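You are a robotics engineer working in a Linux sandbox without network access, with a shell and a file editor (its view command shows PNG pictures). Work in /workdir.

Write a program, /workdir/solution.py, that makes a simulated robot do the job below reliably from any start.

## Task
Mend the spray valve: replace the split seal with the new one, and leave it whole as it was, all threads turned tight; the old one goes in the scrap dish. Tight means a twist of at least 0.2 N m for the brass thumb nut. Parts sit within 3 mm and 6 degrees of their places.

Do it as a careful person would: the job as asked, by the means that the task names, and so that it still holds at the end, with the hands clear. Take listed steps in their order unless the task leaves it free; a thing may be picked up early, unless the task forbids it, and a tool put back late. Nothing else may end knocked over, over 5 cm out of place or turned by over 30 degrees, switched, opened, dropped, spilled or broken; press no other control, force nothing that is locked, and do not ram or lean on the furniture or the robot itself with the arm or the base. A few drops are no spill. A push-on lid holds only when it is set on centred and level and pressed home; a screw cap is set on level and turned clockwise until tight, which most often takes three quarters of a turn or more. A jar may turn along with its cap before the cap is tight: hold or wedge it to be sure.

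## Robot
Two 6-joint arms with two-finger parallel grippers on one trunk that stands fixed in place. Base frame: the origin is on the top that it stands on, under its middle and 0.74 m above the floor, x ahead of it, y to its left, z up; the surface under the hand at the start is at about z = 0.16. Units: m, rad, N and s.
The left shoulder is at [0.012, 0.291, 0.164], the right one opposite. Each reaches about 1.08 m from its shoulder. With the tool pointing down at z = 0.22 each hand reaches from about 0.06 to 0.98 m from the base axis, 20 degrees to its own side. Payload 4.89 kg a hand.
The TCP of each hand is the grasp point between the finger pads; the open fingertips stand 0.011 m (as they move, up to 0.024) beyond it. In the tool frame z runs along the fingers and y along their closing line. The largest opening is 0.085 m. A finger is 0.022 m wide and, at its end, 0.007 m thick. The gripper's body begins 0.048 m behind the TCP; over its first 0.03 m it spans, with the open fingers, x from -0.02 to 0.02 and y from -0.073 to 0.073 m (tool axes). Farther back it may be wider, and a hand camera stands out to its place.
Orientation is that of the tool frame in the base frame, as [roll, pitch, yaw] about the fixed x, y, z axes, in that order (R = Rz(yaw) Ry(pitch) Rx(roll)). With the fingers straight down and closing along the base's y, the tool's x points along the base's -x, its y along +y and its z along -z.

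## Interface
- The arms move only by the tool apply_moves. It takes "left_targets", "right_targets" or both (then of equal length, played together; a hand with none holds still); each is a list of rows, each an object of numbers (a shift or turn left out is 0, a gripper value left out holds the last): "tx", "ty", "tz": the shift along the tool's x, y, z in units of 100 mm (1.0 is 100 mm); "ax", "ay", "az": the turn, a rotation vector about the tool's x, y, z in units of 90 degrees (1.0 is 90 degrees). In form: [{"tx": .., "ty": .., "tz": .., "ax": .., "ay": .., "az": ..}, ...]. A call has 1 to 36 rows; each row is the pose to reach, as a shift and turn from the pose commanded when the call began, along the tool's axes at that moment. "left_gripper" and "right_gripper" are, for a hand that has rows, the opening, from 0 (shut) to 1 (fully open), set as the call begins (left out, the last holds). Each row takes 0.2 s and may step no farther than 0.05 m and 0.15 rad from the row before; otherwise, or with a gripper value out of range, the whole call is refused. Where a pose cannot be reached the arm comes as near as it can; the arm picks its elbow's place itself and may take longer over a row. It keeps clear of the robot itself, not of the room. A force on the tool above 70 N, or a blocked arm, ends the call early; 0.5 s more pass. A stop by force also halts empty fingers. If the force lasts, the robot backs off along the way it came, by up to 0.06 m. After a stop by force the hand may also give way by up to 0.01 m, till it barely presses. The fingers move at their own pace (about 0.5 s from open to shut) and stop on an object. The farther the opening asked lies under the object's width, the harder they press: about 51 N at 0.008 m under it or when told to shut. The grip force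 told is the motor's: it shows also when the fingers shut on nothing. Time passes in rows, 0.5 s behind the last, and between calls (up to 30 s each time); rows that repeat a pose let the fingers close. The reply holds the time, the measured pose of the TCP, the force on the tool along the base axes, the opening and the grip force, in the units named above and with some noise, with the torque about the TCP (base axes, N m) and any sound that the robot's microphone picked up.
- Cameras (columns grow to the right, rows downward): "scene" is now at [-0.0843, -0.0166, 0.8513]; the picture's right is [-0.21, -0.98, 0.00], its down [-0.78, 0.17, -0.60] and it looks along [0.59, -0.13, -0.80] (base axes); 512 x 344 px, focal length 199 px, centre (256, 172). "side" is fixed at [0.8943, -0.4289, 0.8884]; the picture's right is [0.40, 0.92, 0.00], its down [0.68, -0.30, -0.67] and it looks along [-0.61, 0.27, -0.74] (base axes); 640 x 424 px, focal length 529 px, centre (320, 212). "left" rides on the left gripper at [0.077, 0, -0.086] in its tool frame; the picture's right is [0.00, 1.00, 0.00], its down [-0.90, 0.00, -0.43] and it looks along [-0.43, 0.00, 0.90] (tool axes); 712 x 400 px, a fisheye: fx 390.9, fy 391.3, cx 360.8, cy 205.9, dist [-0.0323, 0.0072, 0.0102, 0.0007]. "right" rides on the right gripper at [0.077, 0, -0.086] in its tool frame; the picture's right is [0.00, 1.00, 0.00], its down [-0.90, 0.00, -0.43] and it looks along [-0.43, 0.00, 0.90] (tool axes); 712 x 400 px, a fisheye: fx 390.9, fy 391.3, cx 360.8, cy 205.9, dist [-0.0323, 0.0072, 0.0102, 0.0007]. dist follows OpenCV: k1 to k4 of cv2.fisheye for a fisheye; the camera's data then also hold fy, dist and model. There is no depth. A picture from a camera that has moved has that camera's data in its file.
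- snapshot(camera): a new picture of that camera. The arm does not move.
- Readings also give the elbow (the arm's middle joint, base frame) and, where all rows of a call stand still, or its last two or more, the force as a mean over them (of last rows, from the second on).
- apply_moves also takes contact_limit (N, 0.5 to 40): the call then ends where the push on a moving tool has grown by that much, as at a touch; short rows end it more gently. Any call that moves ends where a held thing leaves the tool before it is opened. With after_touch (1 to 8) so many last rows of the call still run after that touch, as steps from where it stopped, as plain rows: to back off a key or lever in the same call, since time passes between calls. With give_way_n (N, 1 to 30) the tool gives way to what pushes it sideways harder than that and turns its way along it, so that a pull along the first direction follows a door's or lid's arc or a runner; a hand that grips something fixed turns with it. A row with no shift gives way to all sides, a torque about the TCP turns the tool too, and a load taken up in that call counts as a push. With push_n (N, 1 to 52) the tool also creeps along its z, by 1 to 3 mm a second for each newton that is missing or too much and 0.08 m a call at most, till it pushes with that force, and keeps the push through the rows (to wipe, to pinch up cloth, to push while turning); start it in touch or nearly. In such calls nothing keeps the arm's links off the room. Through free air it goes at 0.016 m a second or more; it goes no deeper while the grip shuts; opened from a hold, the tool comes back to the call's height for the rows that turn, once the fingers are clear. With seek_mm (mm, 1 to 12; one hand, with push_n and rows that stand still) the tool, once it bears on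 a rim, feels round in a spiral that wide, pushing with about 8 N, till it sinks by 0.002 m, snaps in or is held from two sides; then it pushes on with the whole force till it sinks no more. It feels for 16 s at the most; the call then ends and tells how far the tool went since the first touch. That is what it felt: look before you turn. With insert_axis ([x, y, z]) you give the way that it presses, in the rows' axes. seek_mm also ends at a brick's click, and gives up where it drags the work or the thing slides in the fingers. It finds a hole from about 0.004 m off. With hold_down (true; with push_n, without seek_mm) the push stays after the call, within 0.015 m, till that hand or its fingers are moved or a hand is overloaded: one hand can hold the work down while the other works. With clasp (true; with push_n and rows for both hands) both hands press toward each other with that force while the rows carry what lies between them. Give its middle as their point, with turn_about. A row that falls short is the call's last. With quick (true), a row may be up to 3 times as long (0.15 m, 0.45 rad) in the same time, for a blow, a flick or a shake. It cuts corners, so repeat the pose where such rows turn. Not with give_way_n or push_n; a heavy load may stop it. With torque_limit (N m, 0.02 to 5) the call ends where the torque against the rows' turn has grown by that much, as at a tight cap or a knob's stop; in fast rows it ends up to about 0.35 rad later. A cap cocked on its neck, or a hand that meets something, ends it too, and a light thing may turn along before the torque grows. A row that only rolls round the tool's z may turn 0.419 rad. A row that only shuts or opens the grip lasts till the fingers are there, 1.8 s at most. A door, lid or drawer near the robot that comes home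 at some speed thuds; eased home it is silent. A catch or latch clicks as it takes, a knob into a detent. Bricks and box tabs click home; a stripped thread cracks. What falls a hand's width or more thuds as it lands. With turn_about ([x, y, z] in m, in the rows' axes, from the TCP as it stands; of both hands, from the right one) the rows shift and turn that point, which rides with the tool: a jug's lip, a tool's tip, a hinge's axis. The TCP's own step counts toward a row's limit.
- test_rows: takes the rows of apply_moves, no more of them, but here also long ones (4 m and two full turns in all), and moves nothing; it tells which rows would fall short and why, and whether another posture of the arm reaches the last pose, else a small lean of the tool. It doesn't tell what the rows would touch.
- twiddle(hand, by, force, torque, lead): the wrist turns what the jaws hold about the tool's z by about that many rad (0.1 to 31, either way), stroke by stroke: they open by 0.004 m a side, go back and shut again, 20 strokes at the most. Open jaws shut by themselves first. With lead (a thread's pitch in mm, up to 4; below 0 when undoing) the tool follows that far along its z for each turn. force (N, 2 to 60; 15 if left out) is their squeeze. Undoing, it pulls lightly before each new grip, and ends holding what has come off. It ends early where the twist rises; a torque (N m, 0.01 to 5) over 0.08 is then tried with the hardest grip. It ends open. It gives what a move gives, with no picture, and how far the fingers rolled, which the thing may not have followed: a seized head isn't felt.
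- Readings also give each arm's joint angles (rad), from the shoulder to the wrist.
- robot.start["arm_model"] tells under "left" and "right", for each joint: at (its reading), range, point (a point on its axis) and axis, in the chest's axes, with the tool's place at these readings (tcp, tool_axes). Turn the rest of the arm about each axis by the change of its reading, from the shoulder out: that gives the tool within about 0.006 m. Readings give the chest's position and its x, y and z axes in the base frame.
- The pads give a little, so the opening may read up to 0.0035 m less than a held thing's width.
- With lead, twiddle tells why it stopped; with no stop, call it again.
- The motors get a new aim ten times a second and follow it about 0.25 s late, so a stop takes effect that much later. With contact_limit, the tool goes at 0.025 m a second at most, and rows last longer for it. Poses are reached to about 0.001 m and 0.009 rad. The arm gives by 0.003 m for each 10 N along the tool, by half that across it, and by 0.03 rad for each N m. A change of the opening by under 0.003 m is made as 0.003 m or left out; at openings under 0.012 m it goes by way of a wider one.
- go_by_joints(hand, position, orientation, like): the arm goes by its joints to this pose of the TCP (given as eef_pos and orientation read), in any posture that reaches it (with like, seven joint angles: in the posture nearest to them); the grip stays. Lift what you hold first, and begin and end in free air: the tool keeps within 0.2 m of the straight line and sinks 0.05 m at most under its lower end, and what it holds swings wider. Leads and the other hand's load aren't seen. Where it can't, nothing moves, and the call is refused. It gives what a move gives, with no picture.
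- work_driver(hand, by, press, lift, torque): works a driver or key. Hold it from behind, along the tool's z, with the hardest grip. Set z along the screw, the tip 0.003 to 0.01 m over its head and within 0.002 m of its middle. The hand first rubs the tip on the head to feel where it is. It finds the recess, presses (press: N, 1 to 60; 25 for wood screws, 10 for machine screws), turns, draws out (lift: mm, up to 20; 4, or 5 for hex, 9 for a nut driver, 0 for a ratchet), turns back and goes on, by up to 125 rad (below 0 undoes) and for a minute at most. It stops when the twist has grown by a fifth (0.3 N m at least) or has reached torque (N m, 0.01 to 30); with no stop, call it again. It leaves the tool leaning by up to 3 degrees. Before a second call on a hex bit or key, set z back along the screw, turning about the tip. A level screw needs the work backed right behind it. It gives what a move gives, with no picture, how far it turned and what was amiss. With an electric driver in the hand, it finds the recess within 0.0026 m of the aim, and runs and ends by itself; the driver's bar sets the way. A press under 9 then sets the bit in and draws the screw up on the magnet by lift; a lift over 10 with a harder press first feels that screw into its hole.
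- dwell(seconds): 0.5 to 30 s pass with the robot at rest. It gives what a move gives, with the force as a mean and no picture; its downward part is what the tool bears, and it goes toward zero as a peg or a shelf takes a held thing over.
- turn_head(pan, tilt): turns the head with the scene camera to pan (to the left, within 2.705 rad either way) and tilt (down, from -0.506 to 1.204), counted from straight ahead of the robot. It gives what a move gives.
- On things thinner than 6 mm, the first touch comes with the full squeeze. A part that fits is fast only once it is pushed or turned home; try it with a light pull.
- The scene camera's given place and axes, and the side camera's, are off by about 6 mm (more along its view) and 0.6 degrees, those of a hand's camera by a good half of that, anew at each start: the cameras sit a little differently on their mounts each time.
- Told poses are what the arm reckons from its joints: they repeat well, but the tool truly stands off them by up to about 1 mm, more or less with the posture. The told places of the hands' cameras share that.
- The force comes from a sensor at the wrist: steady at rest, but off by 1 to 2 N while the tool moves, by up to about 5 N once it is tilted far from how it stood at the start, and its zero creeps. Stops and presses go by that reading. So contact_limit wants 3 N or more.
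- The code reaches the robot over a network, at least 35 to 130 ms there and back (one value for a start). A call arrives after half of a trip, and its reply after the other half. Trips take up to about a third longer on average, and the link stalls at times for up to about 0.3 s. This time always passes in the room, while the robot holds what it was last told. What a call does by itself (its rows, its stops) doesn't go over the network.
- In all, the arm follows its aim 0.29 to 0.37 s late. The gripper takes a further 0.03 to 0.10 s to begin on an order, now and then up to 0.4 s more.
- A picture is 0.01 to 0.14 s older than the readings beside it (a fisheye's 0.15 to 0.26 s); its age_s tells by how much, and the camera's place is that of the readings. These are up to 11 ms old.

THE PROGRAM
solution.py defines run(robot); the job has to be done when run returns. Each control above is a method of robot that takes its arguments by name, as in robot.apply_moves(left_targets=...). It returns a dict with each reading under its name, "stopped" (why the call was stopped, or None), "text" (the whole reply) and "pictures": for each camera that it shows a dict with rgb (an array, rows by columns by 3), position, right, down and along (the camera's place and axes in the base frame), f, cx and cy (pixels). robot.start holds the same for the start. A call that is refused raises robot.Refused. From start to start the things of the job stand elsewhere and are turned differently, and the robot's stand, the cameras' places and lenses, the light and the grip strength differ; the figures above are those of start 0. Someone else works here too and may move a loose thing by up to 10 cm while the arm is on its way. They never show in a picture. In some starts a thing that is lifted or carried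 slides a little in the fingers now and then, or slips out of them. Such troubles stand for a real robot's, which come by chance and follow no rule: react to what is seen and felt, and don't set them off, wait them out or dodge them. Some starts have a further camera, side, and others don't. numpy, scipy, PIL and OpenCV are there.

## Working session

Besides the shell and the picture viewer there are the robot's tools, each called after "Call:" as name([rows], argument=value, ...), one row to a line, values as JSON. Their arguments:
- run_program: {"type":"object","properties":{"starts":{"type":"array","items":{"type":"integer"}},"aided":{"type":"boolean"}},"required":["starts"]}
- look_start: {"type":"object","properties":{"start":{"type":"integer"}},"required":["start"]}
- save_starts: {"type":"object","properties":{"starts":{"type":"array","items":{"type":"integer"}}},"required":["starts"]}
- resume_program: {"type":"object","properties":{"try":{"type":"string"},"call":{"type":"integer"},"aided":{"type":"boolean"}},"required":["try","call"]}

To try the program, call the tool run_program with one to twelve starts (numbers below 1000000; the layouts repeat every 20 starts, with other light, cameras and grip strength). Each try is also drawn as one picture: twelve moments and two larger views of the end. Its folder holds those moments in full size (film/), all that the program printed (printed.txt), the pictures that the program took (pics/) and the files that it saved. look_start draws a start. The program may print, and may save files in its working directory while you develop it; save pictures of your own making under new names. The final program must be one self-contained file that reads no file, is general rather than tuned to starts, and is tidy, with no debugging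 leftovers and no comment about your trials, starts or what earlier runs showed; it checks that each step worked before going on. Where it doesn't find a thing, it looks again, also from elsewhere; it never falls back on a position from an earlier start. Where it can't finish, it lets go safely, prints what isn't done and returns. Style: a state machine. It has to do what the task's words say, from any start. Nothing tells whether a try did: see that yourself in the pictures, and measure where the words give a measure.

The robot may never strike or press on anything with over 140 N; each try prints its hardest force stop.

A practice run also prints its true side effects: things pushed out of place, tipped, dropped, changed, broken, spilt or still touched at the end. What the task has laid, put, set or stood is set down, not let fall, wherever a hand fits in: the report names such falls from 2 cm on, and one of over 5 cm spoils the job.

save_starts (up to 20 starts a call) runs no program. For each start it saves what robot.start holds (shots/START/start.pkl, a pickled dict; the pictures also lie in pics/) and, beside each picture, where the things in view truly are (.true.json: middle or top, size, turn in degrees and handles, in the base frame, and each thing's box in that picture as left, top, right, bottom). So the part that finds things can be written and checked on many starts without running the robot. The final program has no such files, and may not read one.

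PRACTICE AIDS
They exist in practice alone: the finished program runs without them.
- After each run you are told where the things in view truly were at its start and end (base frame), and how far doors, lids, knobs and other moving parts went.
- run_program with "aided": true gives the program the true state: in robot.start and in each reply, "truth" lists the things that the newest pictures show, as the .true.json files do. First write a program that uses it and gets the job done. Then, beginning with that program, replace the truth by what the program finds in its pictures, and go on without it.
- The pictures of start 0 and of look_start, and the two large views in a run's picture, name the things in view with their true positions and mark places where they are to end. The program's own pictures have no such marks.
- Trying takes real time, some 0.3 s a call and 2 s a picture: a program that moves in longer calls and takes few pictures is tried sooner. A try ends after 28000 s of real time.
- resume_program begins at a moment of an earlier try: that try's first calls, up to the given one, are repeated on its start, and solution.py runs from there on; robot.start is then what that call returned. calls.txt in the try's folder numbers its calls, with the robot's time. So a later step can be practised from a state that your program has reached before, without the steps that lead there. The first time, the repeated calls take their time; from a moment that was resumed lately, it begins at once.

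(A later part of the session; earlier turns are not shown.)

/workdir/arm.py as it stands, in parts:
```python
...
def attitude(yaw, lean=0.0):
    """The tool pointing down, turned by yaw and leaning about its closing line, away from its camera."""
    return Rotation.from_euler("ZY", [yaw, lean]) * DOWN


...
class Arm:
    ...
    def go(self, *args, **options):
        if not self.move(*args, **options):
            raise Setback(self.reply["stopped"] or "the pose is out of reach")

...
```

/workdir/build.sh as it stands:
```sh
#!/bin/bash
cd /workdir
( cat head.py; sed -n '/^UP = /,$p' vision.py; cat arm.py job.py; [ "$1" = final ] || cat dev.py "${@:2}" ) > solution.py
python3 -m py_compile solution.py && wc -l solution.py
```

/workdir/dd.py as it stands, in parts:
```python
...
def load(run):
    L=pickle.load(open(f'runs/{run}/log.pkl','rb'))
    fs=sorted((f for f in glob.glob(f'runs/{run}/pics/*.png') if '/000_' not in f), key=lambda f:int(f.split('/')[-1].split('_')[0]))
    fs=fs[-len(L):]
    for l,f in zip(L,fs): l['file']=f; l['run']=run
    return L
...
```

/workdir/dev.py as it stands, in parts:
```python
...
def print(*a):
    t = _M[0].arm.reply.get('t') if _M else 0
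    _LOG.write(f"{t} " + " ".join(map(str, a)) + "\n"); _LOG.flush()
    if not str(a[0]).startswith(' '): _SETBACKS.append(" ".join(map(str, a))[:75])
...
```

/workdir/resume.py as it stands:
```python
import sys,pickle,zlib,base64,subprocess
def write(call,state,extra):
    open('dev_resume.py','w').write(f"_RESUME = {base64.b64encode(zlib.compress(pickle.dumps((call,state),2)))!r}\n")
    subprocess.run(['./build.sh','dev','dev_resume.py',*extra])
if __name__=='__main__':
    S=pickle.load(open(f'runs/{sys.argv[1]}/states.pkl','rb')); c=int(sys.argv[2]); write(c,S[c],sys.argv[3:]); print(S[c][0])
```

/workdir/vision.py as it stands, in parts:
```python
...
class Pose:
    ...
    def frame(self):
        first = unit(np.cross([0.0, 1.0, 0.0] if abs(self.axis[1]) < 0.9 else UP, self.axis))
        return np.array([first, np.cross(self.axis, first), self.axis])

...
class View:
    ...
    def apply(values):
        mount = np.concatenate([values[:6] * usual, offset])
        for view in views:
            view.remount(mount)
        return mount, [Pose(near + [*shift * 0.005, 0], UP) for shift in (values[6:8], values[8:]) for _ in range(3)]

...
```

```bash
cd /workdir; cat vision.py
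```

```text
from dataclasses import dataclass
from functools import cached_property

import cv2
import numpy as np
from scipy.ndimage import map_coordinates
from scipy.optimize import least_squares
from scipy.spatial.transform import Rotation

UP = np.array([0.0, 0.0, 1.0])


@dataclass(frozen=True)
class Shape:
    """A turned part: a cylinder with a bore, and rings of dark dots (count, radius) on top."""

    name: str
    colour: str
    radius: float
    height: float
    bore: float = 0.0
    dots: tuple = ()
    bevel: float = 0.0
    knurl: float = 0.0
    whole: bool = True


NUT = Shape("thumb nut", "brass", 0.0117, 0.012, bore=0.0038, knurl=0.0007)
FACE = Shape("spray face", "blue", 0.026, 0.021, dots=((16, 0.0165), (16, 0.0205)), bevel=0.0022)
DIFFUSER = Shape("diffuser", "white", 0.0192, 0.009, bore=0.004, dots=((8, 0.0078),))
OLD_SEAL = Shape("split seal", "dark", 0.0173, 0.009, bore=0.0106, bevel=0.001)
NEW_SEAL = Shape("new seal", "red", 0.0173, 0.009, bore=0.0106, bevel=0.001)
BOSS = Shape("boss", "brass", 0.0084, 0.002, dots=((6, 0.0061),), whole=False)
STUD = Shape("stud", "brass", 0.003, 0.006, whole=False)
DISH = Shape("scrap dish", "brass", 0.056, 0.025)


def unit(v):
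    return v / np.maximum(np.linalg.norm(v, axis=-1, keepdims=True), 1e-12)


def ramp(x, low, high):
    return np.clip((x - low) / (high - low), 0, 1)


@dataclass
class Pose:
    """The middle of a part and the direction of its axis."""

    centre: np.ndarray
    axis: np.ndarray

    @property
    def tilt(self):
        return float(np.arccos(np.clip(self.axis[2], -1, 1)))

    @property
    def frame(self):
        first = unit(np.cross([0.0, 1.0, 0.0] if abs(self.axis[1]) < 0.9 else UP, self.axis))
        return np.array([first, np.cross(self.axis, first), self.axis])

    def facing(self, way):
        """The same pose of a part that looks alike from both ends, with its axis toward way."""
        return Pose(self.centre, self.axis if self.axis @ way >= 0 else -self.axis)

    def moved(self, change):
        return Pose(self.centre + change[:3], unit(self.axis + change[3:5] @ self.frame[:2]))


class View:
    """A picture of the hand camera. mount corrects the camera's told place: a shift and a turn in its
    own axes, and the level offset between the places told for it and for the tool."""

    def __init__(self, picture, mount):
        self.rgb = picture["rgb"].astype(np.float32)
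        self.focal = np.array([picture["f"], picture["fy"]])
        self.middle = np.array([picture["cx"], picture["cy"]])
        self.dist = np.array(picture["dist"])
        self.told_eye = np.array(picture["position"])
        self.told_axes = Rotation.from_matrix([picture[k] for k in ("right", "down", "along")]).as_matrix()
        self.maps = {}
        self.remount(mount)

    def remount(self, mount):
        self.eye = self.told_eye + mount[:3] @ self.told_axes - [*mount[6:], 0]
        self.axes = Rotation.from_rotvec(mount[3:6]).as_matrix() @ self.told_axes

    def project(self, points):
        local = (points - self.eye) @ self.axes.T
        off = np.hypot(local[..., 0], local[..., 1]) + 1e-12
        angle = np.minimum(np.arctan2(off, local[..., 2]), 1.5)
        bent = angle * np.polyval([*self.dist[::-1], 1], angle**2)
        return local[..., :2] * (bent / off)[..., None] * self.focal + self.middle

    def shows(self, pixels, margin=3):
        return np.all((pixels > margin) & (pixels < np.array(self.rgb.shape[1::-1]) - 1 - margin), axis=-1)

    def flatten(self, image, corner, cells, cell, z):
        """The image as it would lie on the level plane at height z, indexed [x, y]; 0 where unseen."""
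        coarse = np.maximum(cells // 8, 2)
        x, y = (np.linspace(0, (n - 1) * cell, m) + c for c, n, m in zip(corner, cells, coarse))
        pixels = self.project(np.stack(np.broadcast_arrays(x[:, None], y[None], z), -1)).astype(np.float32)
        scale = (coarse - 1) / (cells - 1)
        pixels = cv2.warpAffine(pixels, np.array([[scale[1], 0, 0], [0, scale[0], 0]]), tuple(cells[::-1]),
                                flags=cv2.INTER_LINEAR | cv2.WARP_INVERSE_MAP, borderMode=cv2.BORDER_REPLICATE)
        return cv2.remap(image, pixels, None, cv2.INTER_LINEAR)

    @cached_property
    def balanced(self):
        """The picture without its colour cast: most of the bench is grey."""
        pixels = self.rgb[::4, ::4].reshape(-1, 3)
        plain = pixels[(pixels.min(1) > 60) & (pixels.max(1) < 245)]
        cast = np.median(plain / plain.mean(1, keepdims=True), 0) if len(plain) > 100 else np.ones(3)
        return cv2.GaussianBlur(self.rgb / cast.astype(np.float32), (0, 0), 0.7)

    def likeness(self, colour):
        """For each pixel, from 0 to 1, how much it looks like a part of this colour."""
        if colour not in self.maps:
            red, green, blue = cv2.split(self.balanced)
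            total = red + green + blue + 30
            if colour == "red":
                found = ramp((red - green) / total, 0.14, 0.30)
            elif colour == "blue":
                found = ramp((blue - red) / total, 0.08, 0.20)
            elif colour == "brass":
                found = ramp((np.minimum(red, green) - blue) / total, 0.05, 0.15)
            elif colour == "dark":
                grey = 1 - ramp(np.ptp(self.balanced, axis=2), 25, 60)
                brightest = self.balanced.max(2)
                around = cv2.morphologyEx(brightest, cv2.MORPH_CLOSE, np.ones((45, 45)))
                found = cv2.morphologyEx(grey * ramp(1 - brightest / around, 0.1, 0.4), cv2.MORPH_CLOSE, np.ones((5, 5)))
            else:
                found = (1 - ramp(np.ptp(self.balanced, axis=2) / total, 0.04, 0.08)) * ramp(total, 200, 350)
            self.maps[colour] = found.astype(np.float32)
        return self.maps[colour]

    @cached_property
    def slopes(self):
        """How fast the picture's blue changes along its columns and rows."""
        return np.stack(np.gradient(cv2.GaussianBlur(self.balanced[..., 2], (0, 0), 1.0))[::-1], -1)

    @cached_property
    def dottiness(self):
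        """How much each pixel looks like the middle of a small dark dot, and the picture's Laplacian."""
        smooth = cv2.GaussianBlur(np.log(self.rgb.max(2) + 10), (0, 0), 1.3)
        xx, yy, xy = (cv2.Sobel(smooth, -1, a, b) for a, b in ((2, 0), (0, 2), (1, 1)))
        return np.maximum((xx + yy) / 2 - np.hypot((xx - yy) / 2, xy), 0), xx + yy

    @cached_property
    def dots(self):
        """The middles of all small dark dots."""
        strength, bowl = self.dottiness
        peaks = (strength == cv2.dilate(strength, np.ones((3, 3)))) & (strength > 0.03)
        y, x = np.array(np.nonzero(peaks[1:-1, 1:-1])) + 1
        shift = np.stack([vertex(bowl[y, x - 1], bowl[y, x], bowl[y, x + 1]),
                          vertex(bowl[y - 1, x], bowl[y, x], bowl[y + 1, x])], -1)
        return np.stack([x, y], -1) + shift


def vertex(before, peak, after):
    """Where a parabola through three samples peaks, counted from the middle one."""
    return np.clip((after - before) / np.maximum(2 * (2 * peak - before - after), 1e-9), -1, 1)


def sample(image, pixels):
    if image.ndim == 3:
        return np.stack([sample(image[..., k], pixels) for k in range(image.shape[2])], -1)
    return map_coordinates(image, [pixels[..., 1], pixels[..., 0]], order=1, mode="nearest")


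def circle(count, phase=0.0):
    angle = phase + np.arange(count) * 2 * np.pi / count
    return np.stack([np.cos(angle), np.sin(angle), np.zeros(count)], -1)


def outline(shape, eye):
    """The edges of a part that are seen from eye (in its own axes): their points and directions, a
    direction that leads out of the part, and whether they border on the background."""
    half, edges = shape.height / 2 - shape.bevel, []
    for radius, wall in ((shape.radius, 1), (shape.bore, -1))[: 2 if shape.bore else 1]:
        outward = circle(int(np.clip(radius * 3000, 24, 48)))
        for end in (1, -1)[: 2 if shape.whole else 1]:
            points = outward * (radius + shape.knurl * (wall > 0 > end * eye[2])) + UP * end * half
            side, cap = (np.sum(face * (eye - points), -1) > 0 for face in (wall * outward, end * UP))
            edges.append([a[side | cap] for a in (points, np.cross(UP, outward), wall * outward + end * UP, side != cap)])
    away = np.hypot(*eye[:2])
    for side in (1, -1) if away > 2 * shape.radius else ():
        heights = np.arange(0.001 - half, half, 0.0015)[:, None]
        outward = circle(1, np.arctan2(eye[1], eye[0]) + side * np.arccos(shape.radius / away)) + 0 * heights
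        edges.append([outward * (shape.radius + shape.knurl) + UP * heights, UP + 0 * outward, outward, np.ones(len(heights), bool)])
    points, *rest = (np.concatenate(column) for column in zip(*edges))
    path = points[:, None] + unit(eye - points)[:, None] * np.geomspace(0.0005, 0.06, 40)[:, None]
    off = np.hypot(path[..., 0], path[..., 1])
    inside = (off > shape.bore + 1e-4) & (off < shape.radius - 1e-4)
    seen = ~np.any(inside & (abs(path[..., 2]) < half - 1e-4), axis=1)
    return points[seen], *(column[seen] for column in rest)


def trace(view, shape, pose, border_only):
    """The part's edges as they would show in the picture: points, their pixels and outward normals."""
    frame = pose.frame
    points, along, outward, border = outline(shape, frame @ (view.eye - pose.centre))
    pixels, ahead, beside = (view.project(pose.centre + (points + 1e-4 * d) @ frame) for d in (0, along, outward))
    normals = unit((ahead - pixels)[:, ::-1] * [1, -1])
    normals *= np.sign(np.sum(normals * (beside - pixels), -1))[:, None]
    use = view.shows(pixels) & (border | (not border_only))
    return points[use], pixels[use], normals[use]


def match_edges(view, shape, pose, reach, by_colour):
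    """Pairs points of the part's edges with edges of the picture up to reach pixels away. Gives the
    points, the normals in the picture, the pixels found and their weights."""
    points, pixels, normals = trace(view, shape, pose, by_colour or not shape.whole)
    steps = np.arange(-reach - 1.5, reach + 1.6, 0.5)
    lines = pixels[:, None] + normals[:, None] * steps[:, None]
    if by_colour:
        profile = sample(view.likeness(shape.colour), lines)
        strength = (profile[:, :-4] - profile[:, 4:]) / 0.4
    else:
        profile = sample(view.balanced, lines)
        strength = np.linalg.norm(profile[:, :-4] - profile[:, 4:], axis=-1) / 40
    steps = steps[2:-2]
    middle = strength[:, 1:-1]
    peaks = (middle >= strength[:, :-2]) & (middle > strength[:, 2:])
    merit = peaks * np.clip(middle, 0, 1.5) * np.exp(-((steps[1:-1] / reach) ** 2))
    rows, best = np.arange(len(points)), merit.argmax(1) + 1
    shift = steps[best] + 0.5 * vertex(*(strength[rows, best + k] for k in (-1, 0, 1)))
    weights = np.where(merit.max(1, initial=0) > 0, ramp(strength[rows, best], 0.3, 1.0), 0)
    return points, normals, pixels + normals * shift[:, None], weights


def match_dots(view, shape, pose, reach):
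    """Like match_edges, for the dots on top of the part."""
    frame, top = pose.frame, UP * shape.height / 2
    points = np.zeros((0, 3))
    if shape.dots and (view.eye - pose.centre) @ pose.axis > 0.4 * np.linalg.norm(view.eye - pose.centre):
        count = shape.dots[0][0]
        turns = np.array([np.concatenate([circle(n, phase) * radius + top for n, radius in shape.dots])
                          for phase in np.arange(16) * np.pi / 8 / count])
        pixels = view.project(pose.centre + turns @ frame)
        near = view.dots[np.linalg.norm(view.dots - pixels.mean((0, 1)), axis=1) < np.ptp(pixels, axis=(0, 1)).max()]
        if len(near):
            gaps = np.linalg.norm(pixels[:, :, None] - near, axis=-1)
            best = np.minimum(gaps.min(2), reach).sum(1).argmin()
            use = view.shows(pixels[best])
            points, found = turns[best, use], near[gaps[best, use].argmin(1)]
            weights = 2.0 * (gaps[best, use].min(1) < reach)
    if not len(points):
        return points, np.zeros((0, 2)), np.zeros((0, 2)), np.zeros(0)
    here, there = (view.project(pose.centre + (points + d) @ frame) for d in (0, 1e-3 * np.cross(UP, points)))
    return points, unit((there - here)[:, ::-1] * [1, -1]), found, weights


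def misses(view, pose, match):
    points, normals, found, weights = match
    return weights * np.sum(normals * (view.project(pose.centre + points @ pose.frame) - found), -1)


def refine(views, shape, pose, passes, free=5):
    """Moves the pose till the part's edges and dots lie on those of the pictures. A pass is a reach in
    pixels and whether to go by colour; free is 2 (level shifts), 3 (all shifts) or 5 (tilts too)."""
    usual = np.array([0.005, 0.005, 0.005, 0.15, 0.15])
    for reach, by_colour in passes:
        matches = [(v, match_edges(v, shape, pose, reach, by_colour)) for v in views if shape is not BOSS]
        matches += [(v, match_dots(v, shape, pose, reach)) for v in views if not by_colour]

        def errors(change, pose=pose, matches=matches):
            moved = pose.moved(usual * np.pad(change, (0, 5 - free)))
            return np.concatenate([misses(v, moved, m) for v, m in matches] + [change])

        change = least_squares(errors, np.zeros(free), loss="cauchy", f_scale=reach / 3, max_nfev=12).x
        pose = pose.moved(usual * np.pad(change, (0, 5 - free)))
    return pose


def dots_found(view, shape, pose):
    """The share of the part's dots that are where the pose puts them."""
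    return np.count_nonzero(match_dots(view, shape, pose, 1.3)[3]) / sum(n for n, _ in shape.dots)


def edges_found(view, shape, pose):
    """The share of the part's edges that are where the pose puts them."""
    match = match_edges(view, shape, pose, 2, False)
    return np.mean(ramp(match[3], 0, 0.5) * (abs(misses(view, pose, match)) < 1.3 * match[3]))


def agreement(views, shape, pose):
    """How well the pictures bear out that the part is there: about 0 for not at all, 1 for fully."""
    marks = []
    for view in views:
        _, pixels, normals = trace(view, shape, pose, True)
        if len(pixels) < 8:
            marks.append(0.0)
            continue
        inside, outside = (sample(view.likeness(shape.colour), pixels + d * normals) for d in (-2.5, 2.5))
        colour = np.mean(inside) if shape in (DIFFUSER, BOSS) else np.mean(inside - outside)
        detail = edges_found(view, shape, pose)
        if shape.dots and abs(pose.axis[2]) > 0.4:
            share = 0.25 if shape is FACE else 0.8
            detail += share * (dots_found(view, shape, pose) - detail)
        elif shape is DIFFUSER:
            detail **= 2
        marks.append(np.sqrt(max(colour, 0)) * detail)
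    return float(np.mean(marks))


def ring_kernel(cell, low, high, size):
    """A kernel that averages over a ring, and the angle of each of its cells."""
    steps = np.arange(-int(size / cell), int(size / cell) + 1) * cell
    off = np.hypot(steps[:, None], steps)
    ring = ramp(off, low - cell / 2, low + cell / 2) - ramp(off, high - cell / 2, high + cell / 2)
    return (ring / ring.sum()).astype(np.float32), np.arctan2(steps, steps[:, None]).astype(np.float32)


def response(view, shape, corner, cells, cell, z, by_dots):
    """For each cell of a level grid, how much the picture looks as if the part's middle were there."""
    if by_dots:
        spread = max(0.6, 0.0006 * view.focal[0] / (view.eye[2] - z))
        marks = ramp(view.dottiness[0], 0.02, 0.12) * cv2.blur(view.likeness(shape.colour), (9, 9)) ** 2
        marks = cv2.GaussianBlur(marks, (0, 0), spread) * 4 * spread**2
        flat, total = view.flatten(marks, corner, cells, cell, z + shape.height / 2), 0
        for count, radius in shape.dots:
            ring, angle = ring_kernel(cell, radius - 0.0008, radius + 0.0008, radius + 0.002)
            total += np.hypot(*(cv2.filter2D(flat, -1, ring * wave(count * angle)) for wave in (np.cos, np.sin)))
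        return total
    size = shape.radius + 0.012
    kernel = ring_kernel(cell, shape.bore + 0.001, shape.radius - 0.001, size)[0]
    kernel -= ring_kernel(cell, shape.radius + 0.004, size - 0.002, size)[0]
    if shape.bore > shape.radius / 2:
        kernel -= 0.4 * ring_kernel(cell, -cell, shape.bore / 2, size)[0]
    return cv2.filter2D(view.flatten(view.likeness(shape.colour), corner, cells, cell, z), -1, kernel)


def sweep(views, shape, low, high, heights, cell, count=1, by_dots=None):
    """The likeliest places of the part within a box, best first, each with its strength. A place has
    to show in two of the pictures, if there are two."""
    by_dots = shape is DIFFUSER if by_dots is None else by_dots
    cell = min(cell, 0.001) if by_dots else cell
    pad = int((shape.radius + 0.012) / cell)
    corner = np.array(low) - pad * cell
    cells = np.ceil((np.array(high) - low) / cell).astype(int) + 2 * pad
    layers = []
    for z in heights:
        maps = np.sort([response(v, shape, corner, cells, cell, z, by_dots) for v in views], axis=0)[-2:]
        maps = np.maximum(maps, 0)
        layers.append(np.prod(maps, axis=0)[pad:-pad, pad:-pad] ** (1 / len(maps)))
    strength, level = np.max(layers, axis=0), np.argmax(layers, axis=0)
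    places = []
    for _ in range(count):
        x, y = np.unravel_index(strength.argmax(), strength.shape)
        places.append((np.array([low[0] + x * cell, low[1] + y * cell, heights[level[x, y]]]), float(strength[x, y])))
        cv2.circle(strength, (int(y), int(x)), int(1.5 * shape.radius / cell), 0, -1)
    return places


COARSE = ((10, True), (6, True), (4, True))
NEARBY = ((5, False), (4, False))
FINE = ((3, False), (2, False), (1.5, False))


def fit(views, shape, guess, free=5, first=COARSE):
    pose = refine(views, shape, guess, (NEARBY if shape is DIFFUSER else first) + FINE, free)
    return pose, agreement(views, shape, pose)


def half_depth(shape, tilt):
    """How far a part that is tilted so much reaches below its middle."""
    return shape.radius * abs(np.sin(tilt)) + shape.height / 2 * abs(np.cos(tilt))


def standing(views, shape, near):
    """The likeliest pose of a part that stands on its rim about near, going by its edges alone."""
    steps, options = np.arange(-0.03, 0.031, 0.0015), []
    centres = np.array([[near[0] + x, near[1] + y, shape.radius + 0.001] for x in steps for y in steps])
    for axis in circle(32)[:16]:
        pose, score = Pose(centres.mean(0), axis), 1
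        for view in views:
            points, _, normals = trace(view, shape, pose, False)
            pixels = view.project(centres[:, None] + points[::2] @ pose.frame)
            slope = abs(np.sum(sample(view.slopes, pixels) * normals[::2], -1))
            score = score * ramp(slope, 1, 6).sum(1) / max(len(points), 1)
        options.append((score.max(), Pose(centres[score.argmax()], axis)))
    return max(options, key=lambda option: option[0])[1]


def locate(views, shape, near, within):
    """The pose of a part that lies, leans or stands about near, and how well the pictures agree."""
    heights = np.arange(max(near[2] - within, shape.height / 2), near[2] + within, 0.002)
    (centre, _), = sweep(views, shape, near[:2] - within, near[:2] + within, heights, 0.001)
    flat = [fit(views, shape, Pose(centre, axis), 3) for axis in ((UP, -UP) if shape is FACE else (UP,))]
    flat += [fit(views, shape, Pose(start, UP), 3, NEARBY) for start in (near, centre - UP * shape.height / 3)]
    flat = max(flat, key=lambda found: found[1])
    tilted = [fit(views, shape, flat[0])]
    if flat[1] < 0.7:
        tilted += [fit(views, shape, Pose(centre, axis)) for axis in unit(circle(6) * 0.6 + UP)]
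        if near[2] < 0.04:
            tilted.append(fit(views, shape, standing(views, shape, near), 3, NEARBY))
    tilted = max(tilted, key=lambda found: found[1] * (found[0].centre[2] > half_depth(shape, found[0].tilt) - 0.005))
    return tilted if tilted[1] > flat[1] + 0.08 and abs(tilted[0].axis[2]) < 0.994 else flat


def dish_middle(view, near):
    """The middle of the dish from its outline, or None if it doesn't show whole about near."""
    cell, corner = 0.002, near[:2] - 0.18
    flat = view.flatten(view.likeness(DISH.colour), corner, np.array([180, 180]), cell, DISH.height)
    for blob in cv2.findContours((flat > 0.4).astype(np.uint8), cv2.RETR_EXTERNAL, cv2.CHAIN_APPROX_SIMPLE)[0]:
        (y, x), sides, _ = cv2.minAreaRect(blob)
        if 0.085 < min(sides) * cell and max(sides) * cell < 0.145:
            return np.array([*corner + cell * np.array([x, y]), 0.0])
    return None


def clutter(views, low, high, cell):
    """For each cell of the bench, how much of an edge the pictures show there; 1 where none shows it."""
    cells = np.ceil((np.array(high) - low) / cell).astype(int)
    total, seen = np.full(cells, 0.2), np.full(cells, 0.2)
    for view in views:
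        grey = np.log(view.balanced.min(2) + 20)
        sharp = abs(cv2.GaussianBlur(grey, (0, 0), 0.8) - cv2.GaussianBlur(grey, (0, 0), 2.0))
        edges = cv2.dilate(np.maximum(ramp(sharp, 0.004, 0.016), view.likeness("brass")), np.ones((3, 3)))
        above_fingers = np.zeros_like(edges)
        above_fingers[: int(view.middle[1] + 0.1 * view.focal[1])] = 1
        total += view.flatten(edges * above_fingers, low, cells, cell, 0.006)
        seen += view.flatten(above_fingers, low, cells, cell, 0.006)
    return total / seen


def calibrate(views, tools, near):
    """Finds the camera's mount from the dots on the seated spray face: three pictures from far and three
    from near, with the tool at the given places and turns. Gives None if they don't agree."""
    rows = np.concatenate([np.hstack([turn.as_matrix()[:2, :2], np.eye(2)]) for _, turn in tools])
    told = np.concatenate([(view.told_eye - at)[:2] for view, (at, _) in zip(views, tools)])
    offset = np.linalg.lstsq(rows, told, rcond=None)[0][2:]
    usual = np.array([0.005, 0.005, 0.005, 0.006, 0.006, 0.006])

    def apply(values):
        mount = np.concatenate([values[:6] * usual, offset])
        for view in views:
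            view.remount(mount)
        return mount, [Pose(near + [*shift * 0.005, 0], UP) for shift in (values[6:8], values[8:]) for _ in range(3)]

    def errors(values, matches):
        return np.concatenate([*map(misses, views, apply(values)[1], matches), values])

    poses, values = [face_by_dots(view, near)[0] for view in views], np.zeros(10)
    for loss in ("soft_l1", "cauchy", "cauchy"):
        matches = [match_dots(view, FACE, pose, 2.0) for view, pose in zip(views, poses)]
        values = least_squares(errors, values, args=(matches,), loss=loss).x
        mount, poses = apply(values)
    shares = np.reshape([dots_found(view, FACE, pose) for view, pose in zip(views, poses)], (2, 3))
    return (mount, poses[-1]) if np.median(shares, axis=1).min() > 0.4 else None


def face_by_dots(view, near):
    """The upright spray face from its dots in one picture, and the share of them found."""
    heights = near[2] + np.arange(-0.018, 0.019, 0.002)
    (centre, _), = sweep([view], FACE, near[:2] - 0.025, near[:2] + 0.025, heights, 0.0005, by_dots=True)
    pose = refine([view], FACE, Pose(centre, UP), FINE, 3)
    return pose, dots_found(view, FACE, pose)
```

```bash
cd /workdir; python3 resume.py 017_start14 142 hook.py; ls runs | tail -8
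```

```text
1338 solution.py
find
015_start9
016_start4
017_start13
017_start14
017_start4
018_start4
019_start14
020_start14
```

Call:
resume_program(try="017_start14", call=142, aided=true)

```text
start 14: the program ran to its end; ended at 649 s after 260 calls; force stops 0; side effects: spv body is still touched; picture: runs/021_start14/film.png
truly, at the start (base frame, m): clamped spray valve middle [0.261, -0.046, 0.059], turned -68.0 degrees; new seal middle [0.289, -0.286, 0.013], turned 138.0 degrees; spray face middle [0.281, -0.097, 0.1], turned -68.0 degrees; brass thumb nut middle [0.281, -0.097, 0.117], turned -68.0 degrees; spv scrap top [0.37, 0.144, 0.004], turned -88.0 degrees; spray valve leaflet middle [0.566, -0.024, 0.133], turned -84.0 degrees; spares board middle [0.321, -0.258, 0.004], turned -87.0 degrees; scrap dish middle [0.37, 0.144, 0.013], turned -88.0 degrees; green t-shirt middle [0.392, -0.777, 0.044], its own corners (two of the hem, then the upper outer ends) [[0.297, -0.787, 0.005], [0.402, -0.758, 0.002], [0.312, -0.907, 0.012], [0.322, -0.717, 0.001]], the middle of its top edge [0.503, -0.81, 0.005], 12% lying open
truly, at the end (base frame, m): clamped spray valve middle [0.261, -0.046, 0.059], turned -68.0 degrees; new seal middle [0.281, -0.097, 0.095], turned 140.0 degrees; diffuser middle [0.281, -0.097, 0.104], turned -80.0 degrees; spray face middle [0.213, 0.073, 0.01], turned 29.0 degrees; brass thumb nut middle [0.201, -0.181, 0.006], turned 144.0 degrees; split seal middle [0.371, 0.144, 0.009], turned -72.0 degrees; spv scrap top [0.371, 0.144, 0.004], turned -88.0 degrees; spares board middle [0.321, -0.258, 0.004], turned -87.0 degrees; scrap dish middle [0.371, 0.144, 0.013], turned -88.0 degrees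; spray valve leaflet middle [0.566, -0.024, 0.133], turned -84.0 degrees
Traceback (most recent call last):
  File "solution.py", line 1302, in run
    (_HOOK or Mender.run)(m)
    ~~~~~~~~~~~~~~~~~~~~~^^^
  File "solution.py", line 1338, in _HOOK
    _undo_test(m)
    ~~~~~~~~~~^^^
  File "solution.py", line 1311, in _undo_test
    arm.go(yaw=first + 1, rest=2); zero = arm.read("wrist_torque")[2]; m.grip_nut(); T = []
                                                                       ~~~~~~~~~~^^
  File "solution.py", line 1211, in grip_nut
    raise Setback("the nut is not between the fingers")
<run_path>.Setback: the nut is not between the fingers

e is out of reach | lay (spray face): the pose is out of reach | lay (spray face): the pose is out of reach | lay (spray face): the pose is out of reach | lay (spray face): the pose is out of reach | lay (spray face): the pose is out of reach | lay (spray face): the pose is out of reach | lay (spray face): the pose is out of reach | lay (spray face): the pose is out of reach | lay (spray face): the pose is out of reach | lay (spray face): the pose is out of reach | lay (spray face): the pose is out of reach | lay (spray face): the pose is out of reach | lay (spray face): the pose is out of reach | lay (spray face): the pose is out of reach | lay (spray face): the pose is out of reach | lay (spray face): the pose is out of reach | finish: the pose is out of reach | Not done: fit the spray face, fit the thumb nut | Traceback (most recent call last):
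  File "solution.py", line 1302, in run
```

```bash
cd /workdir; cat runs/021_start14/log.txt | cut -c1-220 | sed -n 1,200p
```

```text
230.6  == find split seal call 142
234.6    dish [370.0 144.0 0.0] true [0.37, 0.144, 0.013]
242.7    track True [280.3 -96.6 96.8]
242.7  == grasp split seal call 150
242.7    plan [280.3 -96.6 115.7] [ 0.  0. -0.]
245.3       153 [280.2 -96.5 115.3] F[-0.3, -0.7, 1.3] T0.01 w0.0516 g0.0 q0.92  
249.2    close boss [-1.8 -0.3 2.6] mark 0.96
249.2    close boss [-1.7 -0.3 2.6] mark 0.96
250.7       157 [280.6 -96.3 150.6] F[0.0, -0.5, 0.3] T0.0 w0.0248 g0.2 q0.925 8 (left hand): the held thing left  
253.0 grasp (split seal): it did not come up
253.0  == recover split seal call 157
253.9  == find split seal call 158
256.3    dish [369.2 144.2 0.0] true [0.37, 0.144, 0.013]
278.4    examine [280.6 -96.3 94.5] -> [280.5 -97.1 94.3] t0 mark 0.27 true [281.0 -97.0 95.0] t0 pic 171
286.8    track True [280.4 -96.6 96.8]
286.8  == grasp split seal call 176
286.8    plan [280.4 -96.6 115.7] [ 0.  0. -0.]
289.4       179 [280.4 -96.8 115.8] F[-0.4, -0.2, 0.9] T0.01 w0.052 g0.1 q0.93  
293.3    close boss [-0.8 0.1 1.6] mark 0.83
293.3    close boss [-0.8 0.1 1.6] mark 0.83
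294.8       183 [280.2 -96.9 150.6] F[-0.6, -0.7, 0.2] T0.01 w0.0256 g4.5 q0.932  
297.9  == lay split seal call 184
297.9    way [339.4 33.1 0.0] 0.00
299.4       186 [339.9 33.3 60.0] F[-0.7, -0.3, 0.8] T0.02 w0.0256 g4.3 q0.656  
306.1       188 [369.6 144.1 32.2] F[-0.4, -1.1, 0.2] T0.0 w0.0256 g4.6 q0.396 8 (left hand): the force on the too 
311.4  == find split seal call 190
312.9    dish [368.8 143.9 0.0] true [0.37, 0.144, 0.013]
319.8    examine [369.5 144.1 10.5] -> [369.1 143.9 8.9] t0 mark 0.80 true [370.0 144.0 9.0] t0 pic 198
319.8  == find new seal call 198
328.2    examine [288.0 -286.0 12.5] -> [288.2 -285.8 13.3] t0 mark 0.88 true [289.0 -286.0 13.0] t0 pic 204
328.2  == grasp new seal call 204
328.2    plan [288.2 -285.8 34.2] [ 0.  0. -0.]
331.1       207 [287.8 -285.4 34.7] F[-0.3, -0.7, 1.3] T0.02 w0.0512 g0.0 q1.073  
338.4    close new seal [0.8 -0.3 -0.9] mark 0.79
338.4    close new seal [0.8 -0.3 -0.9] mark 0.79
339.9       211 [287.4 -285.3 70.4] F[-0.9, -0.6, 0.2] T0.02 w0.03 g2.2 q1.073  
343.4  == fit new seal call 212
345.5    track True [280.7 -96.6 96.8]
345.5    stud [280.7 -96.6 96.8] pic 214
345.5    held [-1.4 -0.4 22.0] ok True true [316.0 -96.0 142.0] t0 w0.03 g2.2
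347.1       216 [279.8 -96.3 116.8] F[0.0, -0.8, 1.6] T0.01 w0.034 g21.0 q0.93 9 (left hand): the force on the too 
352.1  == find new seal call 218
358.9    examine [281.2 -96.8 94.8] -> [280.3 -96.3 94.4] t0 mark 0.60 true [281.0 -97.0 95.0] t0 pic 224
358.9  == find diffuser call 224
367.8    examine [250.9 109.1 4.6] -> [250.6 108.9 4.5] t0 mark 0.95 true [252.0 109.0 5.0] t0 pic 230
367.8  == grasp diffuser call 230
367.8    plan [250.6 108.9 24.7] [ 0.  0. -0.]
370.9       233 [250.7 108.7 24.9] F[-0.7, -0.7, 0.8] T0.01 w0.056 g0.1 q0.646  
378.6    close diffuser [0.8 0.1 -0.3] mark 0.78
378.6    close diffuser [0.8 0.1 -0.3] mark 0.78
380.1       237 [250.6 108.9 60.0] F[-1.1, -0.9, 0.4] T0.01 w0.0372 g17.6 q0.646  
385.3       240 [251.1 108.8 164.7] F[-1.0, -0.4, 0.5] T0.02 w0.0704 g0.1 q0.867  {'heard': 'thud'}
388.7  DROPPED diffuser
388.7 fit (diffuser): dropped on purpose
388.7  == recover diffuser call 241
389.6  == find diffuser call 242
409.2    examine [250.7 108.7 4.5] -> [235.4 128.3 7.9] t0 mark 0.12 true [230.0 141.0 5.0] t0 pic 253
440.6    examine [230.0 140.0 8.5] -> [229.5 140.9 4.7] t0 mark 0.94 true [230.0 141.0 5.0] t0 pic 275
440.6  == grasp diffuser call 275
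440.6    plan [229.5 140.9 24.9] [ 0.  0. -0.]
443.8       278 [229.6 141.4 25.3] F[-1.1, -0.9, 1.4] T0.02 w0.0555 g0.1 q0.597  
451.4    close diffuser [0.4 -0.0 -0.3] mark 0.78
451.4    close diffuser [0.4 -0.0 -0.3] mark 0.78
452.5       282 [229.1 141.5 60.5] F[-0.7, -1.1, 0.9] T0.0 w0.0388 g21.3 q0.597  
455.9  == fit diffuser call 283
458.4    track True [280.4 -96.5 96.8]
458.4    stud [280.4 -96.5 96.8] pic 285
458.4    held [1.0 -0.1 20.5] ok True true [315.0 -96.0 144.0] t1 w0.0384 g17.8
460.1       287 [281.5 -97.1 124.5] F[-0.9, -1.0, 1.6] T0.02 w0.0384 g18.9 q0.92 7 (left hand): the force on the too 
464.8  == find diffuser call 289
471.6    examine [280.6 -97.2 104.0] -> [280.3 -96.9 104.0] t0 mark 0.90 true [281.0 -97.0 104.0] t0 pic 295
471.6  == find spray face call 295
478.9    examine [349.0 -239.1 18.0] -> [349.0 -238.8 17.8] t0 mark 0.86 true [350.0 -239.0 18.0] t0 pic 301
478.9  == grasp spray face call 301
478.9    plan [346.2 -246.5 30.4] [-1.92  0.87 -0.72]
484.5       304 [345.8 -246.2 30.3] F[-1.9, -0.1, 1.0] T-0.17 w0.0696 g0.1 q-0.557  
492.8    close spray face [0.1 -0.3 -0.1] mark 0.75
492.8    close spray face [0.1 -0.3 -0.1] mark 0.75
493.9       308 [346.0 -246.8 65.7] F[-1.9, -0.3, 0.4] T-0.18 w0.0516 g18.3 q-0.557  
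501.0  == lay spray face call 310
501.0    park [350.0 -240.0 10.5] -0.00
504.8       312 [337.5 -240.6 41.6] F[-1.5, -0.6, 0.5] T0.05 w0.0516 g18.5 q1.089 31 (left hand): the force on the to 
514.3  == find spray face call 314
522.3    examine [350.5 -240.2 33.8] -> [350.5 -237.7 34.0] t94 mark 0.77 true [351.0 -238.0 34.0] t90 pic 320
522.3  == grasp spray face call 320
522.3    plan [340.6 -237.7 44.0] [ 0.   -0.78  0.44]
527.7       323 [340.8 -238.6 43.6] F[-1.1, -0.2, 0.5] T0.0 w0.0696 g0.0 q1.068  
535.4    close spray face [0.6 -0.4 -0.6] mark 0.71
535.4    close spray face [0.6 -0.4 -0.6] mark 0.71
537.0       327 [341.5 -238.5 78.5] F[-1.4, -1.0, -0.1] T0.06 w0.0516 g18.9 q1.079  
543.3  == lay spray face call 329
543.3    park [250.0 110.0 10.5] -0.00
545.9       331 [255.7 108.9 29.8] F[0.1, -1.7, 0.2] T-0.07 w0.0516 g19.1 q0.45 31 (left hand): the force on the to 
555.6  == find spray face call 333
563.2    examine [249.9 109.8 17.4] -> [245.7 109.4 9.9] t0 mark 0.96 true [247.0 109.0 10.0] t0 pic 339
563.2  == grasp spray face call 339
563.2    plan [251.8 114.7 22.6] [ 0.72  0.87 -0.72]
566.8       342 [252.2 114.4 22.3] F[1.6, -2.0, 0.8] T-0.23 w0.0696 g0.0 q0.651  
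575.3    close spray face [0.3 -0.2 0.0] mark 0.75
575.3    close spray face [0.3 -0.2 0.0] mark 0.75
576.8       346 [251.8 114.5 57.5] F[2.0, -1.9, 0.0] T-0.27 w0.0516 g18.7 q0.653  
583.7  == lay spray face call 348
583.7    park [170.0 -80.0 10.5] 0.40
585.6       350 [158.0 -85.5 149.9] F[-1.9, -0.4, 0.6] T-0.04 w0.0508 g17.9 q1.899  
587.9 lay (spray face): the pose is out of reach
587.9  == recover spray face call 350
589.3  == lay spray face call 351
589.3    park [260.0 200.0 10.5] -0.00
591.6       353 [248.6 199.5 157.7] F[-1.2, -0.2, 0.5] T0.0 w0.0508 g17.4 q0.653  
593.4 lay (spray face): the pose is out of reach
593.4  == recover spray face call 353
594.6  == lay spray face call 354
594.6    park [250.0 250.0 10.5] 0.40
596.1       356 [238.6 244.5 123.0] F[-1.6, -0.2, 0.5] T-0.05 w0.0508 g17.4 q1.147  
599.4 lay (spray face): the pose is out of reach
599.4  == recover spray face call 356
601.4  == lay spray face call 357
601.4    park [210.0 220.0 10.5] -0.00
602.9       359 [197.5 219.3 170.4] F[-1.0, -0.3, 0.4] T0.01 w0.0508 g17.2 q0.82  
604.3 lay (spray face): the pose is out of reach
604.3  == recover spray face call 359
605.4  == lay spray face call 360
605.4    park [130.0 -110.0 10.5] 0.40
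607.0 lay (spray face): the pose is out of reach
607.0  == recover spray face call 361
607.9  == lay spray face call 362
607.9    park [130.0 -110.0 10.5] 0.40
608.8 lay (spray face): the pose is out of reach
608.8  == recover spray face call 363
609.6  == lay spray face call 364
609.6    park [130.0 -110.0 10.5] 0.40
610.5 lay (spray face): the pose is out of reach
610.5  == recover spray face call 365
611.3  == lay spray face call 366
611.3    park [130.0 -110.0 10.5] 0.40
612.2 lay (spray face): the pose is out of reach
612.2  == recover spray face call 367
613.1  == lay spray face call 368
613.1    park [130.0 -110.0 10.5] 0.40
613.9 lay (spray face): the pose is out of reach
613.9  == recover spray face call 369
614.8  == lay spray face call 370
614.8    park [130.0 -110.0 10.5] 0.40
615.6 lay (spray face): the pose is out of reach
615.6  == recover spray face call 371
616.5  == lay spray face call 372
616.5    park [130.0 -110.0 10.5] 0.40
617.4 lay (spray face): the pose is out of reach
617.4  == recover spray face call 373
618.2  == lay spray face call 374
618.2    park [130.0 -110.0 10.5] 0.40
619.1 lay (spray face): the pose is out of reach
619.1  == recover spray face call 375
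619.9  == lay spray face call 376
619.9    park [130.0 -110.0 10.5] 0.40
620.8 lay (spray face): the pose is out of reach
620.8  == recover spray face call 377
621.6  == lay spray face call 378
621.6    park [130.0 -110.0 10.5] 0.40
622.5 lay (spray face): the pose is out of reach
622.5  == recover spray face call 379
623.4  == lay spray face call 380
623.4    park [130.0 -110.0 10.5] 0.40
624.3 lay (spray face): the pose is out of reach
624.3  == recover spray face call 381
625.1  == lay spray face call 382
625.1    park [130.0 -110.0 10.5] 0.40
626.0 lay (spray face): the pose is out of reach
626.0  == recover spray face call 383
626.8  == lay spray face call 384
626.8    park [130.0 -110.0 10.5] 0.40
627.7 lay (spray face): the pose is out of reach
627.7  == finish spray face call 385
627.7  == lay spray face call 385
627.7    park [130.0 -110.0 10.5] 0.40
628.6 finish: the pose is out of reach
628.6       387 [160.6 63.3 183.0] F[-1.9, 0.2, 0.1] T-0.08 w0.0692 g0.1 q1.553  {'heard': 'thud'}
632.7 Not done: fit the spray face, fit the thumb nut
639.3    track True [280.2 -96.8 103.5]
641.7       397 [279.7 -97.0 137.4] F[-1.4, -0.5, 1.0] T0.01 w0.0404 g0.1 q0.279  
644.8    close diffuser [0.1 0.3 0.6] mark 0.74
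644.8    close diffuser [0.1 0.3 0.6] mark 0.74
648.9 Traceback (most recent call last):
  File "solution.py", line 1302, in run
    (_HOOK or Mender.run)(m)
    ~~~~~~~~~~~~~~~~~~~~~^^^
  File "solution.py", line 1338, in _HOOK
    _undo_test(m)
    ~~~~~~~~~~^^^
  File "solution.py", line 1311, in _undo_test
    arm.go(yaw=first + 1, rest=2); zero = arm.read("wrist_torque")[2]; m.grip_nut(); T = []
                                                                       ~~~~~~~~~~^^
  File "solution.py", line 1211, in grip_nut
    raise Setback("the nut is not between the fingers")
<run_path>.Setback: the nut is not between the fingers
```

```bash
cd /workdir; ls runs/021_start14; sed -n 345,365p runs/021_start14/calls.txt | cut -c1-400; grep -rl test_rows --include=*.py . | head; python3 - <<'E'
import pickle
s=pickle.load(open('shots/14/start.pkl','rb'))
m=s['arm_model']['left']
for k,v in m.items(): print(k,v)
E
```

```text
calls.txt
film
film.png
log.pkl
log.txt
pics
printed.txt
solution.py
states.pkl
345 576.8 s apply_moves
346 579.1 s apply_moves
347 580.5 s apply_moves
348 583.7 s apply_moves
349 585.6 s apply_moves
350 587.9 s apply_moves
351 589.3 s apply_moves
352 591.6 s apply_moves
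353 593.4 s apply_moves
354 594.6 s apply_moves
355 596.1 s apply_moves
356 599.4 s apply_moves
357 601.4 s apply_moves
358 602.9 s apply_moves
359 604.3 s apply_moves
360 605.4 s apply_moves
361 607.0 s apply_moves
362 607.9 s apply_moves
363 608.8 s apply_moves
364 609.6 s apply_moves
365 610.5 s apply_moves
./runs/007_start0/solution.py
at [0.41347, 0.26773, 0.00017, 1.20026, 1.4673, 1.56975, 0.41294]
range [[-2.96706, 2.96706], [-1.65806, 1.95477], [0.0, 0.0], [0.03491, 2.86234], [-1.15192, 4.76475], [-2.96706, 2.96706], [-3.05433, 3.05433]]
point [[0.06, 0.42, 0.0], [0.0046, 0.2936, 0.0], [0.0046, 0.2936, 0.0], [0.1602, 0.3684, 0.4099], [0.5173, 0.2117, 0.4501], [0.4662, 0.0954, 0.4501], [0.5577, 0.0552, 0.35]]
axis [[0.0, 0.0, -1.0], [0.4018, 0.9157, 0.0], [0.0, 0.0, 0.0], [0.4018, 0.9157, 0.0], [-0.4018, -0.9157, 0.0], [0.9157, -0.4018, -0.0007], [0.0011, 0.0006, 1.0]]
slides [False, False, False, False, False, False, False]
tcp [0.5575, 0.0551, 0.208]
tool_axes [[-1.0, 0.0006, 0.0011], [0.0006, 1.0, -0.0006], [-0.0011, -0.0006, -1.0]]
```

```bash
cd /workdir; grep -n -B3 -A10 test_rows runs/007_start0/solution.py | head -60; head -c 1500 runs/007_start0/printed.txt
```

```text
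90-    print('lift',short(L.go([x,y,0.17],step=0.01)))
91-    p=[0.265,-0.22]
92-    L.go([*p,0.17])
93:    t=robot.test_rows(left_targets=L.enc([(np.array([*p,0.03]),L.R)])); print(t)
94-    r=L.go([*p,0.05]); print(r.keys())
95-    L.go([*p,0.17])
96-    R.go([0.45,-0.6,0.36]); R.say()
97-    R.go([0.2,-0.8,0.36],down(-1.2)); R.say()
98-    robot.snapshot(camera='scene')
99:    t=robot.test_rows(left_targets=L.enc([(np.array([*p,0.03]),L.R)])); print(t['text'])
100-    L.go([*p,0.05])
101-    print('set',short(L.go([*p,0.02],contact_limit=4)))
102-    snap(robot)
103-    grip(L,0.055); L.go([*p,0.09]); snap(robot)
104-    L.go([*p,0.17],grip=0.055); L.go([x,y,0.17]); snap(robot)
105-    L.go([x+0.06,y,0.15]); snap(robot)
106-    L.go([x,y,0.15]); L.go([x,y,0.125])
107-    print('touch',short(L.go([x,y,0.10],contact_limit=4,grip=0.045))); snap(robot)
108-    L.go([x,y,L.p[2]+0.002])
109-    print('grip',short(grip(L,0.031))); snap(robot)
grip t=113.3 eef_pos=[0.2704, -0.1155, 0.1242] contact=[0.1, -0.1, 0.3] mean fo=[0.22, -0.17, 0.5] wrist_t=[0.05, 0.02, 0.0] grip_wi=0.0377 grip_fo=20.0 q6=0.96 stop=None 
lift t=115.0 eef_pos=[0.271, -0.1151, 0.1703] contact=[0.2, -0.2, -0.4] wrist_t=[0.07, 0.04, -0.01] grip_wi=0.0377 grip_fo=19.5 q6=0.958 stop=None 
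{'stopped': None, 'text': 'left hand would fall short: row 1 (row 1: the arm would meet the other arm; short by 0.123 m and 0.0 rad; another posture of the arm reaches the last pose)', 'left hand would fall short': 'row 1 (row 1: the arm would meet the other arm; short by 0.123 m and 0.0 rad; another posture of the arm reaches the last pose)', 'truth': [{'name': 'clamped spray valve', 'centre': [0.286, -0.062, 0.059], 'size': [0.2, 0.1, 0.118], 'yaw': -106.0, 'tilt': 0, 'foot_top_z': [0.0, 0.119]}, {'name': 'new seal', 'centre': [0.27, -0.272, 0.013], 'size': [0.035, 0.033, 0.009], 'yaw': 149.0, 'tilt': 0, 'foot_top_z': [0.008, 0.017]}, {'name': 'diffuser', 'centre': [0.266, -0.221, 0.149], 'size': [0.039, 0.037, 0.009], 'yaw': -106.0, 'tilt': 0, 'foot_top_z': [0.144, 0.153]}, {'name': 'spray face', 'centre': [0.34, -0.31, 0.018], 'size': [0.052, 0.052, 0.02], 'yaw': -106.0, 'tilt': 0, 'foot_top_z': [0.008, 0.029]}, {'name': 'brass thumb nut', 'centre': [0.33, -0.23, 0.014], 'size': [0.026, 0.025, 0.012], 'yaw': 95.0, 'tilt': 0, 'foot_top_z': [0.008, 0.02]}, {'name': 'split seal', 'centre': [0.271, -0.115, 0.095], 'size': [0.035, 0.033, 0.009], 'yaw': -106.0, 't
```

```bash
cd /workdir; cat > hook.py <<'E'
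def _HOOK(m):
    arm = m.arm; out = []
    arm.go([0.25, 0.0, 0.19], 0.0)
    def test(poses):
        back, rows = arm.frame.inv(), []
        for pos, yaw, lean in poses:
            values = [*back.apply(pos - arm.pos) * 10, *(back * attitude(yaw, lean)).as_rotvec() / (np.pi / 2)]
            rows.append(dict(zip(("tx", "ty", "tz", "ax", "ay", "az"), map(float, values))))
        return m.robot.r.test_rows(left_targets=rows)
    for x, y in ((0.158, -0.085), (0.24, 0.245), (0.25, 0.11), (0.13, -0.2), (0.35, -0.24), (0.35, 0.2)):
        for yaw in (-2.4, -1.2, 0.0, 0.4, 1.4):
            for lean in (-0.72, -0.4, 0.0, 0.87):
                t0 = time.time()
                r = test([(np.array([x, y, 0.19]), yaw, lean), (np.array([x, y, 0.035]), yaw, lean)])
                print(f"  {x} {y} yaw {yaw} lean {lean}: {r['text'][:210]} {[k for k in r if k not in ('text','truth','stopped')]} {time.time()-t0:.1f}")
E
python3 resume.py 017_start14 142 hook.py
```

```text
1321 solution.py
find
```

Call:
resume_program(try="017_start14", call=142, aided=true)

```text
start 14: the program ran to its end; ended at 240 s after 121 calls; force stops 0; side effects: none; picture: runs/022_start14/film.png
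truly, at the start (base frame, m): clamped spray valve middle [0.261, -0.046, 0.059], turned -68.0 degrees; new seal middle [0.289, -0.286, 0.013], turned 138.0 degrees; spray face middle [0.281, -0.097, 0.1], turned -68.0 degrees; brass thumb nut middle [0.281, -0.097, 0.117], turned -68.0 degrees; spv scrap top [0.37, 0.144, 0.004], turned -88.0 degrees; spray valve leaflet middle [0.566, -0.024, 0.133], turned -84.0 degrees; spares board middle [0.321, -0.258, 0.004], turned -87.0 degrees; scrap dish middle [0.37, 0.144, 0.013], turned -88.0 degrees; green t-shirt middle [0.392, -0.777, 0.044], its own corners (two of the hem, then the upper outer ends) [[0.297, -0.787, 0.005], [0.402, -0.758, 0.002], [0.312, -0.907, 0.012], [0.322, -0.717, 0.001]], the middle of its top edge [0.503, -0.81, 0.005], 12% lying open
truly, at the end (base frame, m): clamped spray valve middle [0.261, -0.046, 0.059], turned -68.0 degrees; new seal middle [0.289, -0.286, 0.013], turned 138.0 degrees; diffuser middle [0.252, 0.109, 0.005], turned -70.0 degrees; spray face middle [0.35, -0.239, 0.018], turned -68.0 degrees; brass thumb nut middle [0.201, -0.181, 0.006], turned 144.0 degrees; split seal middle [0.281, -0.097, 0.095], turned -68.0 degrees; spv scrap top [0.37, 0.144, 0.004], turned -88.0 degrees; scrap dish middle [0.37, 0.144, 0.013], turned -88.0 degrees; spares board middle [0.321, -0.258, 0.004], turned -87.0 degrees; spray valve leaflet middle [0.566, -0.024, 0.133], turned -84.0 degrees
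```

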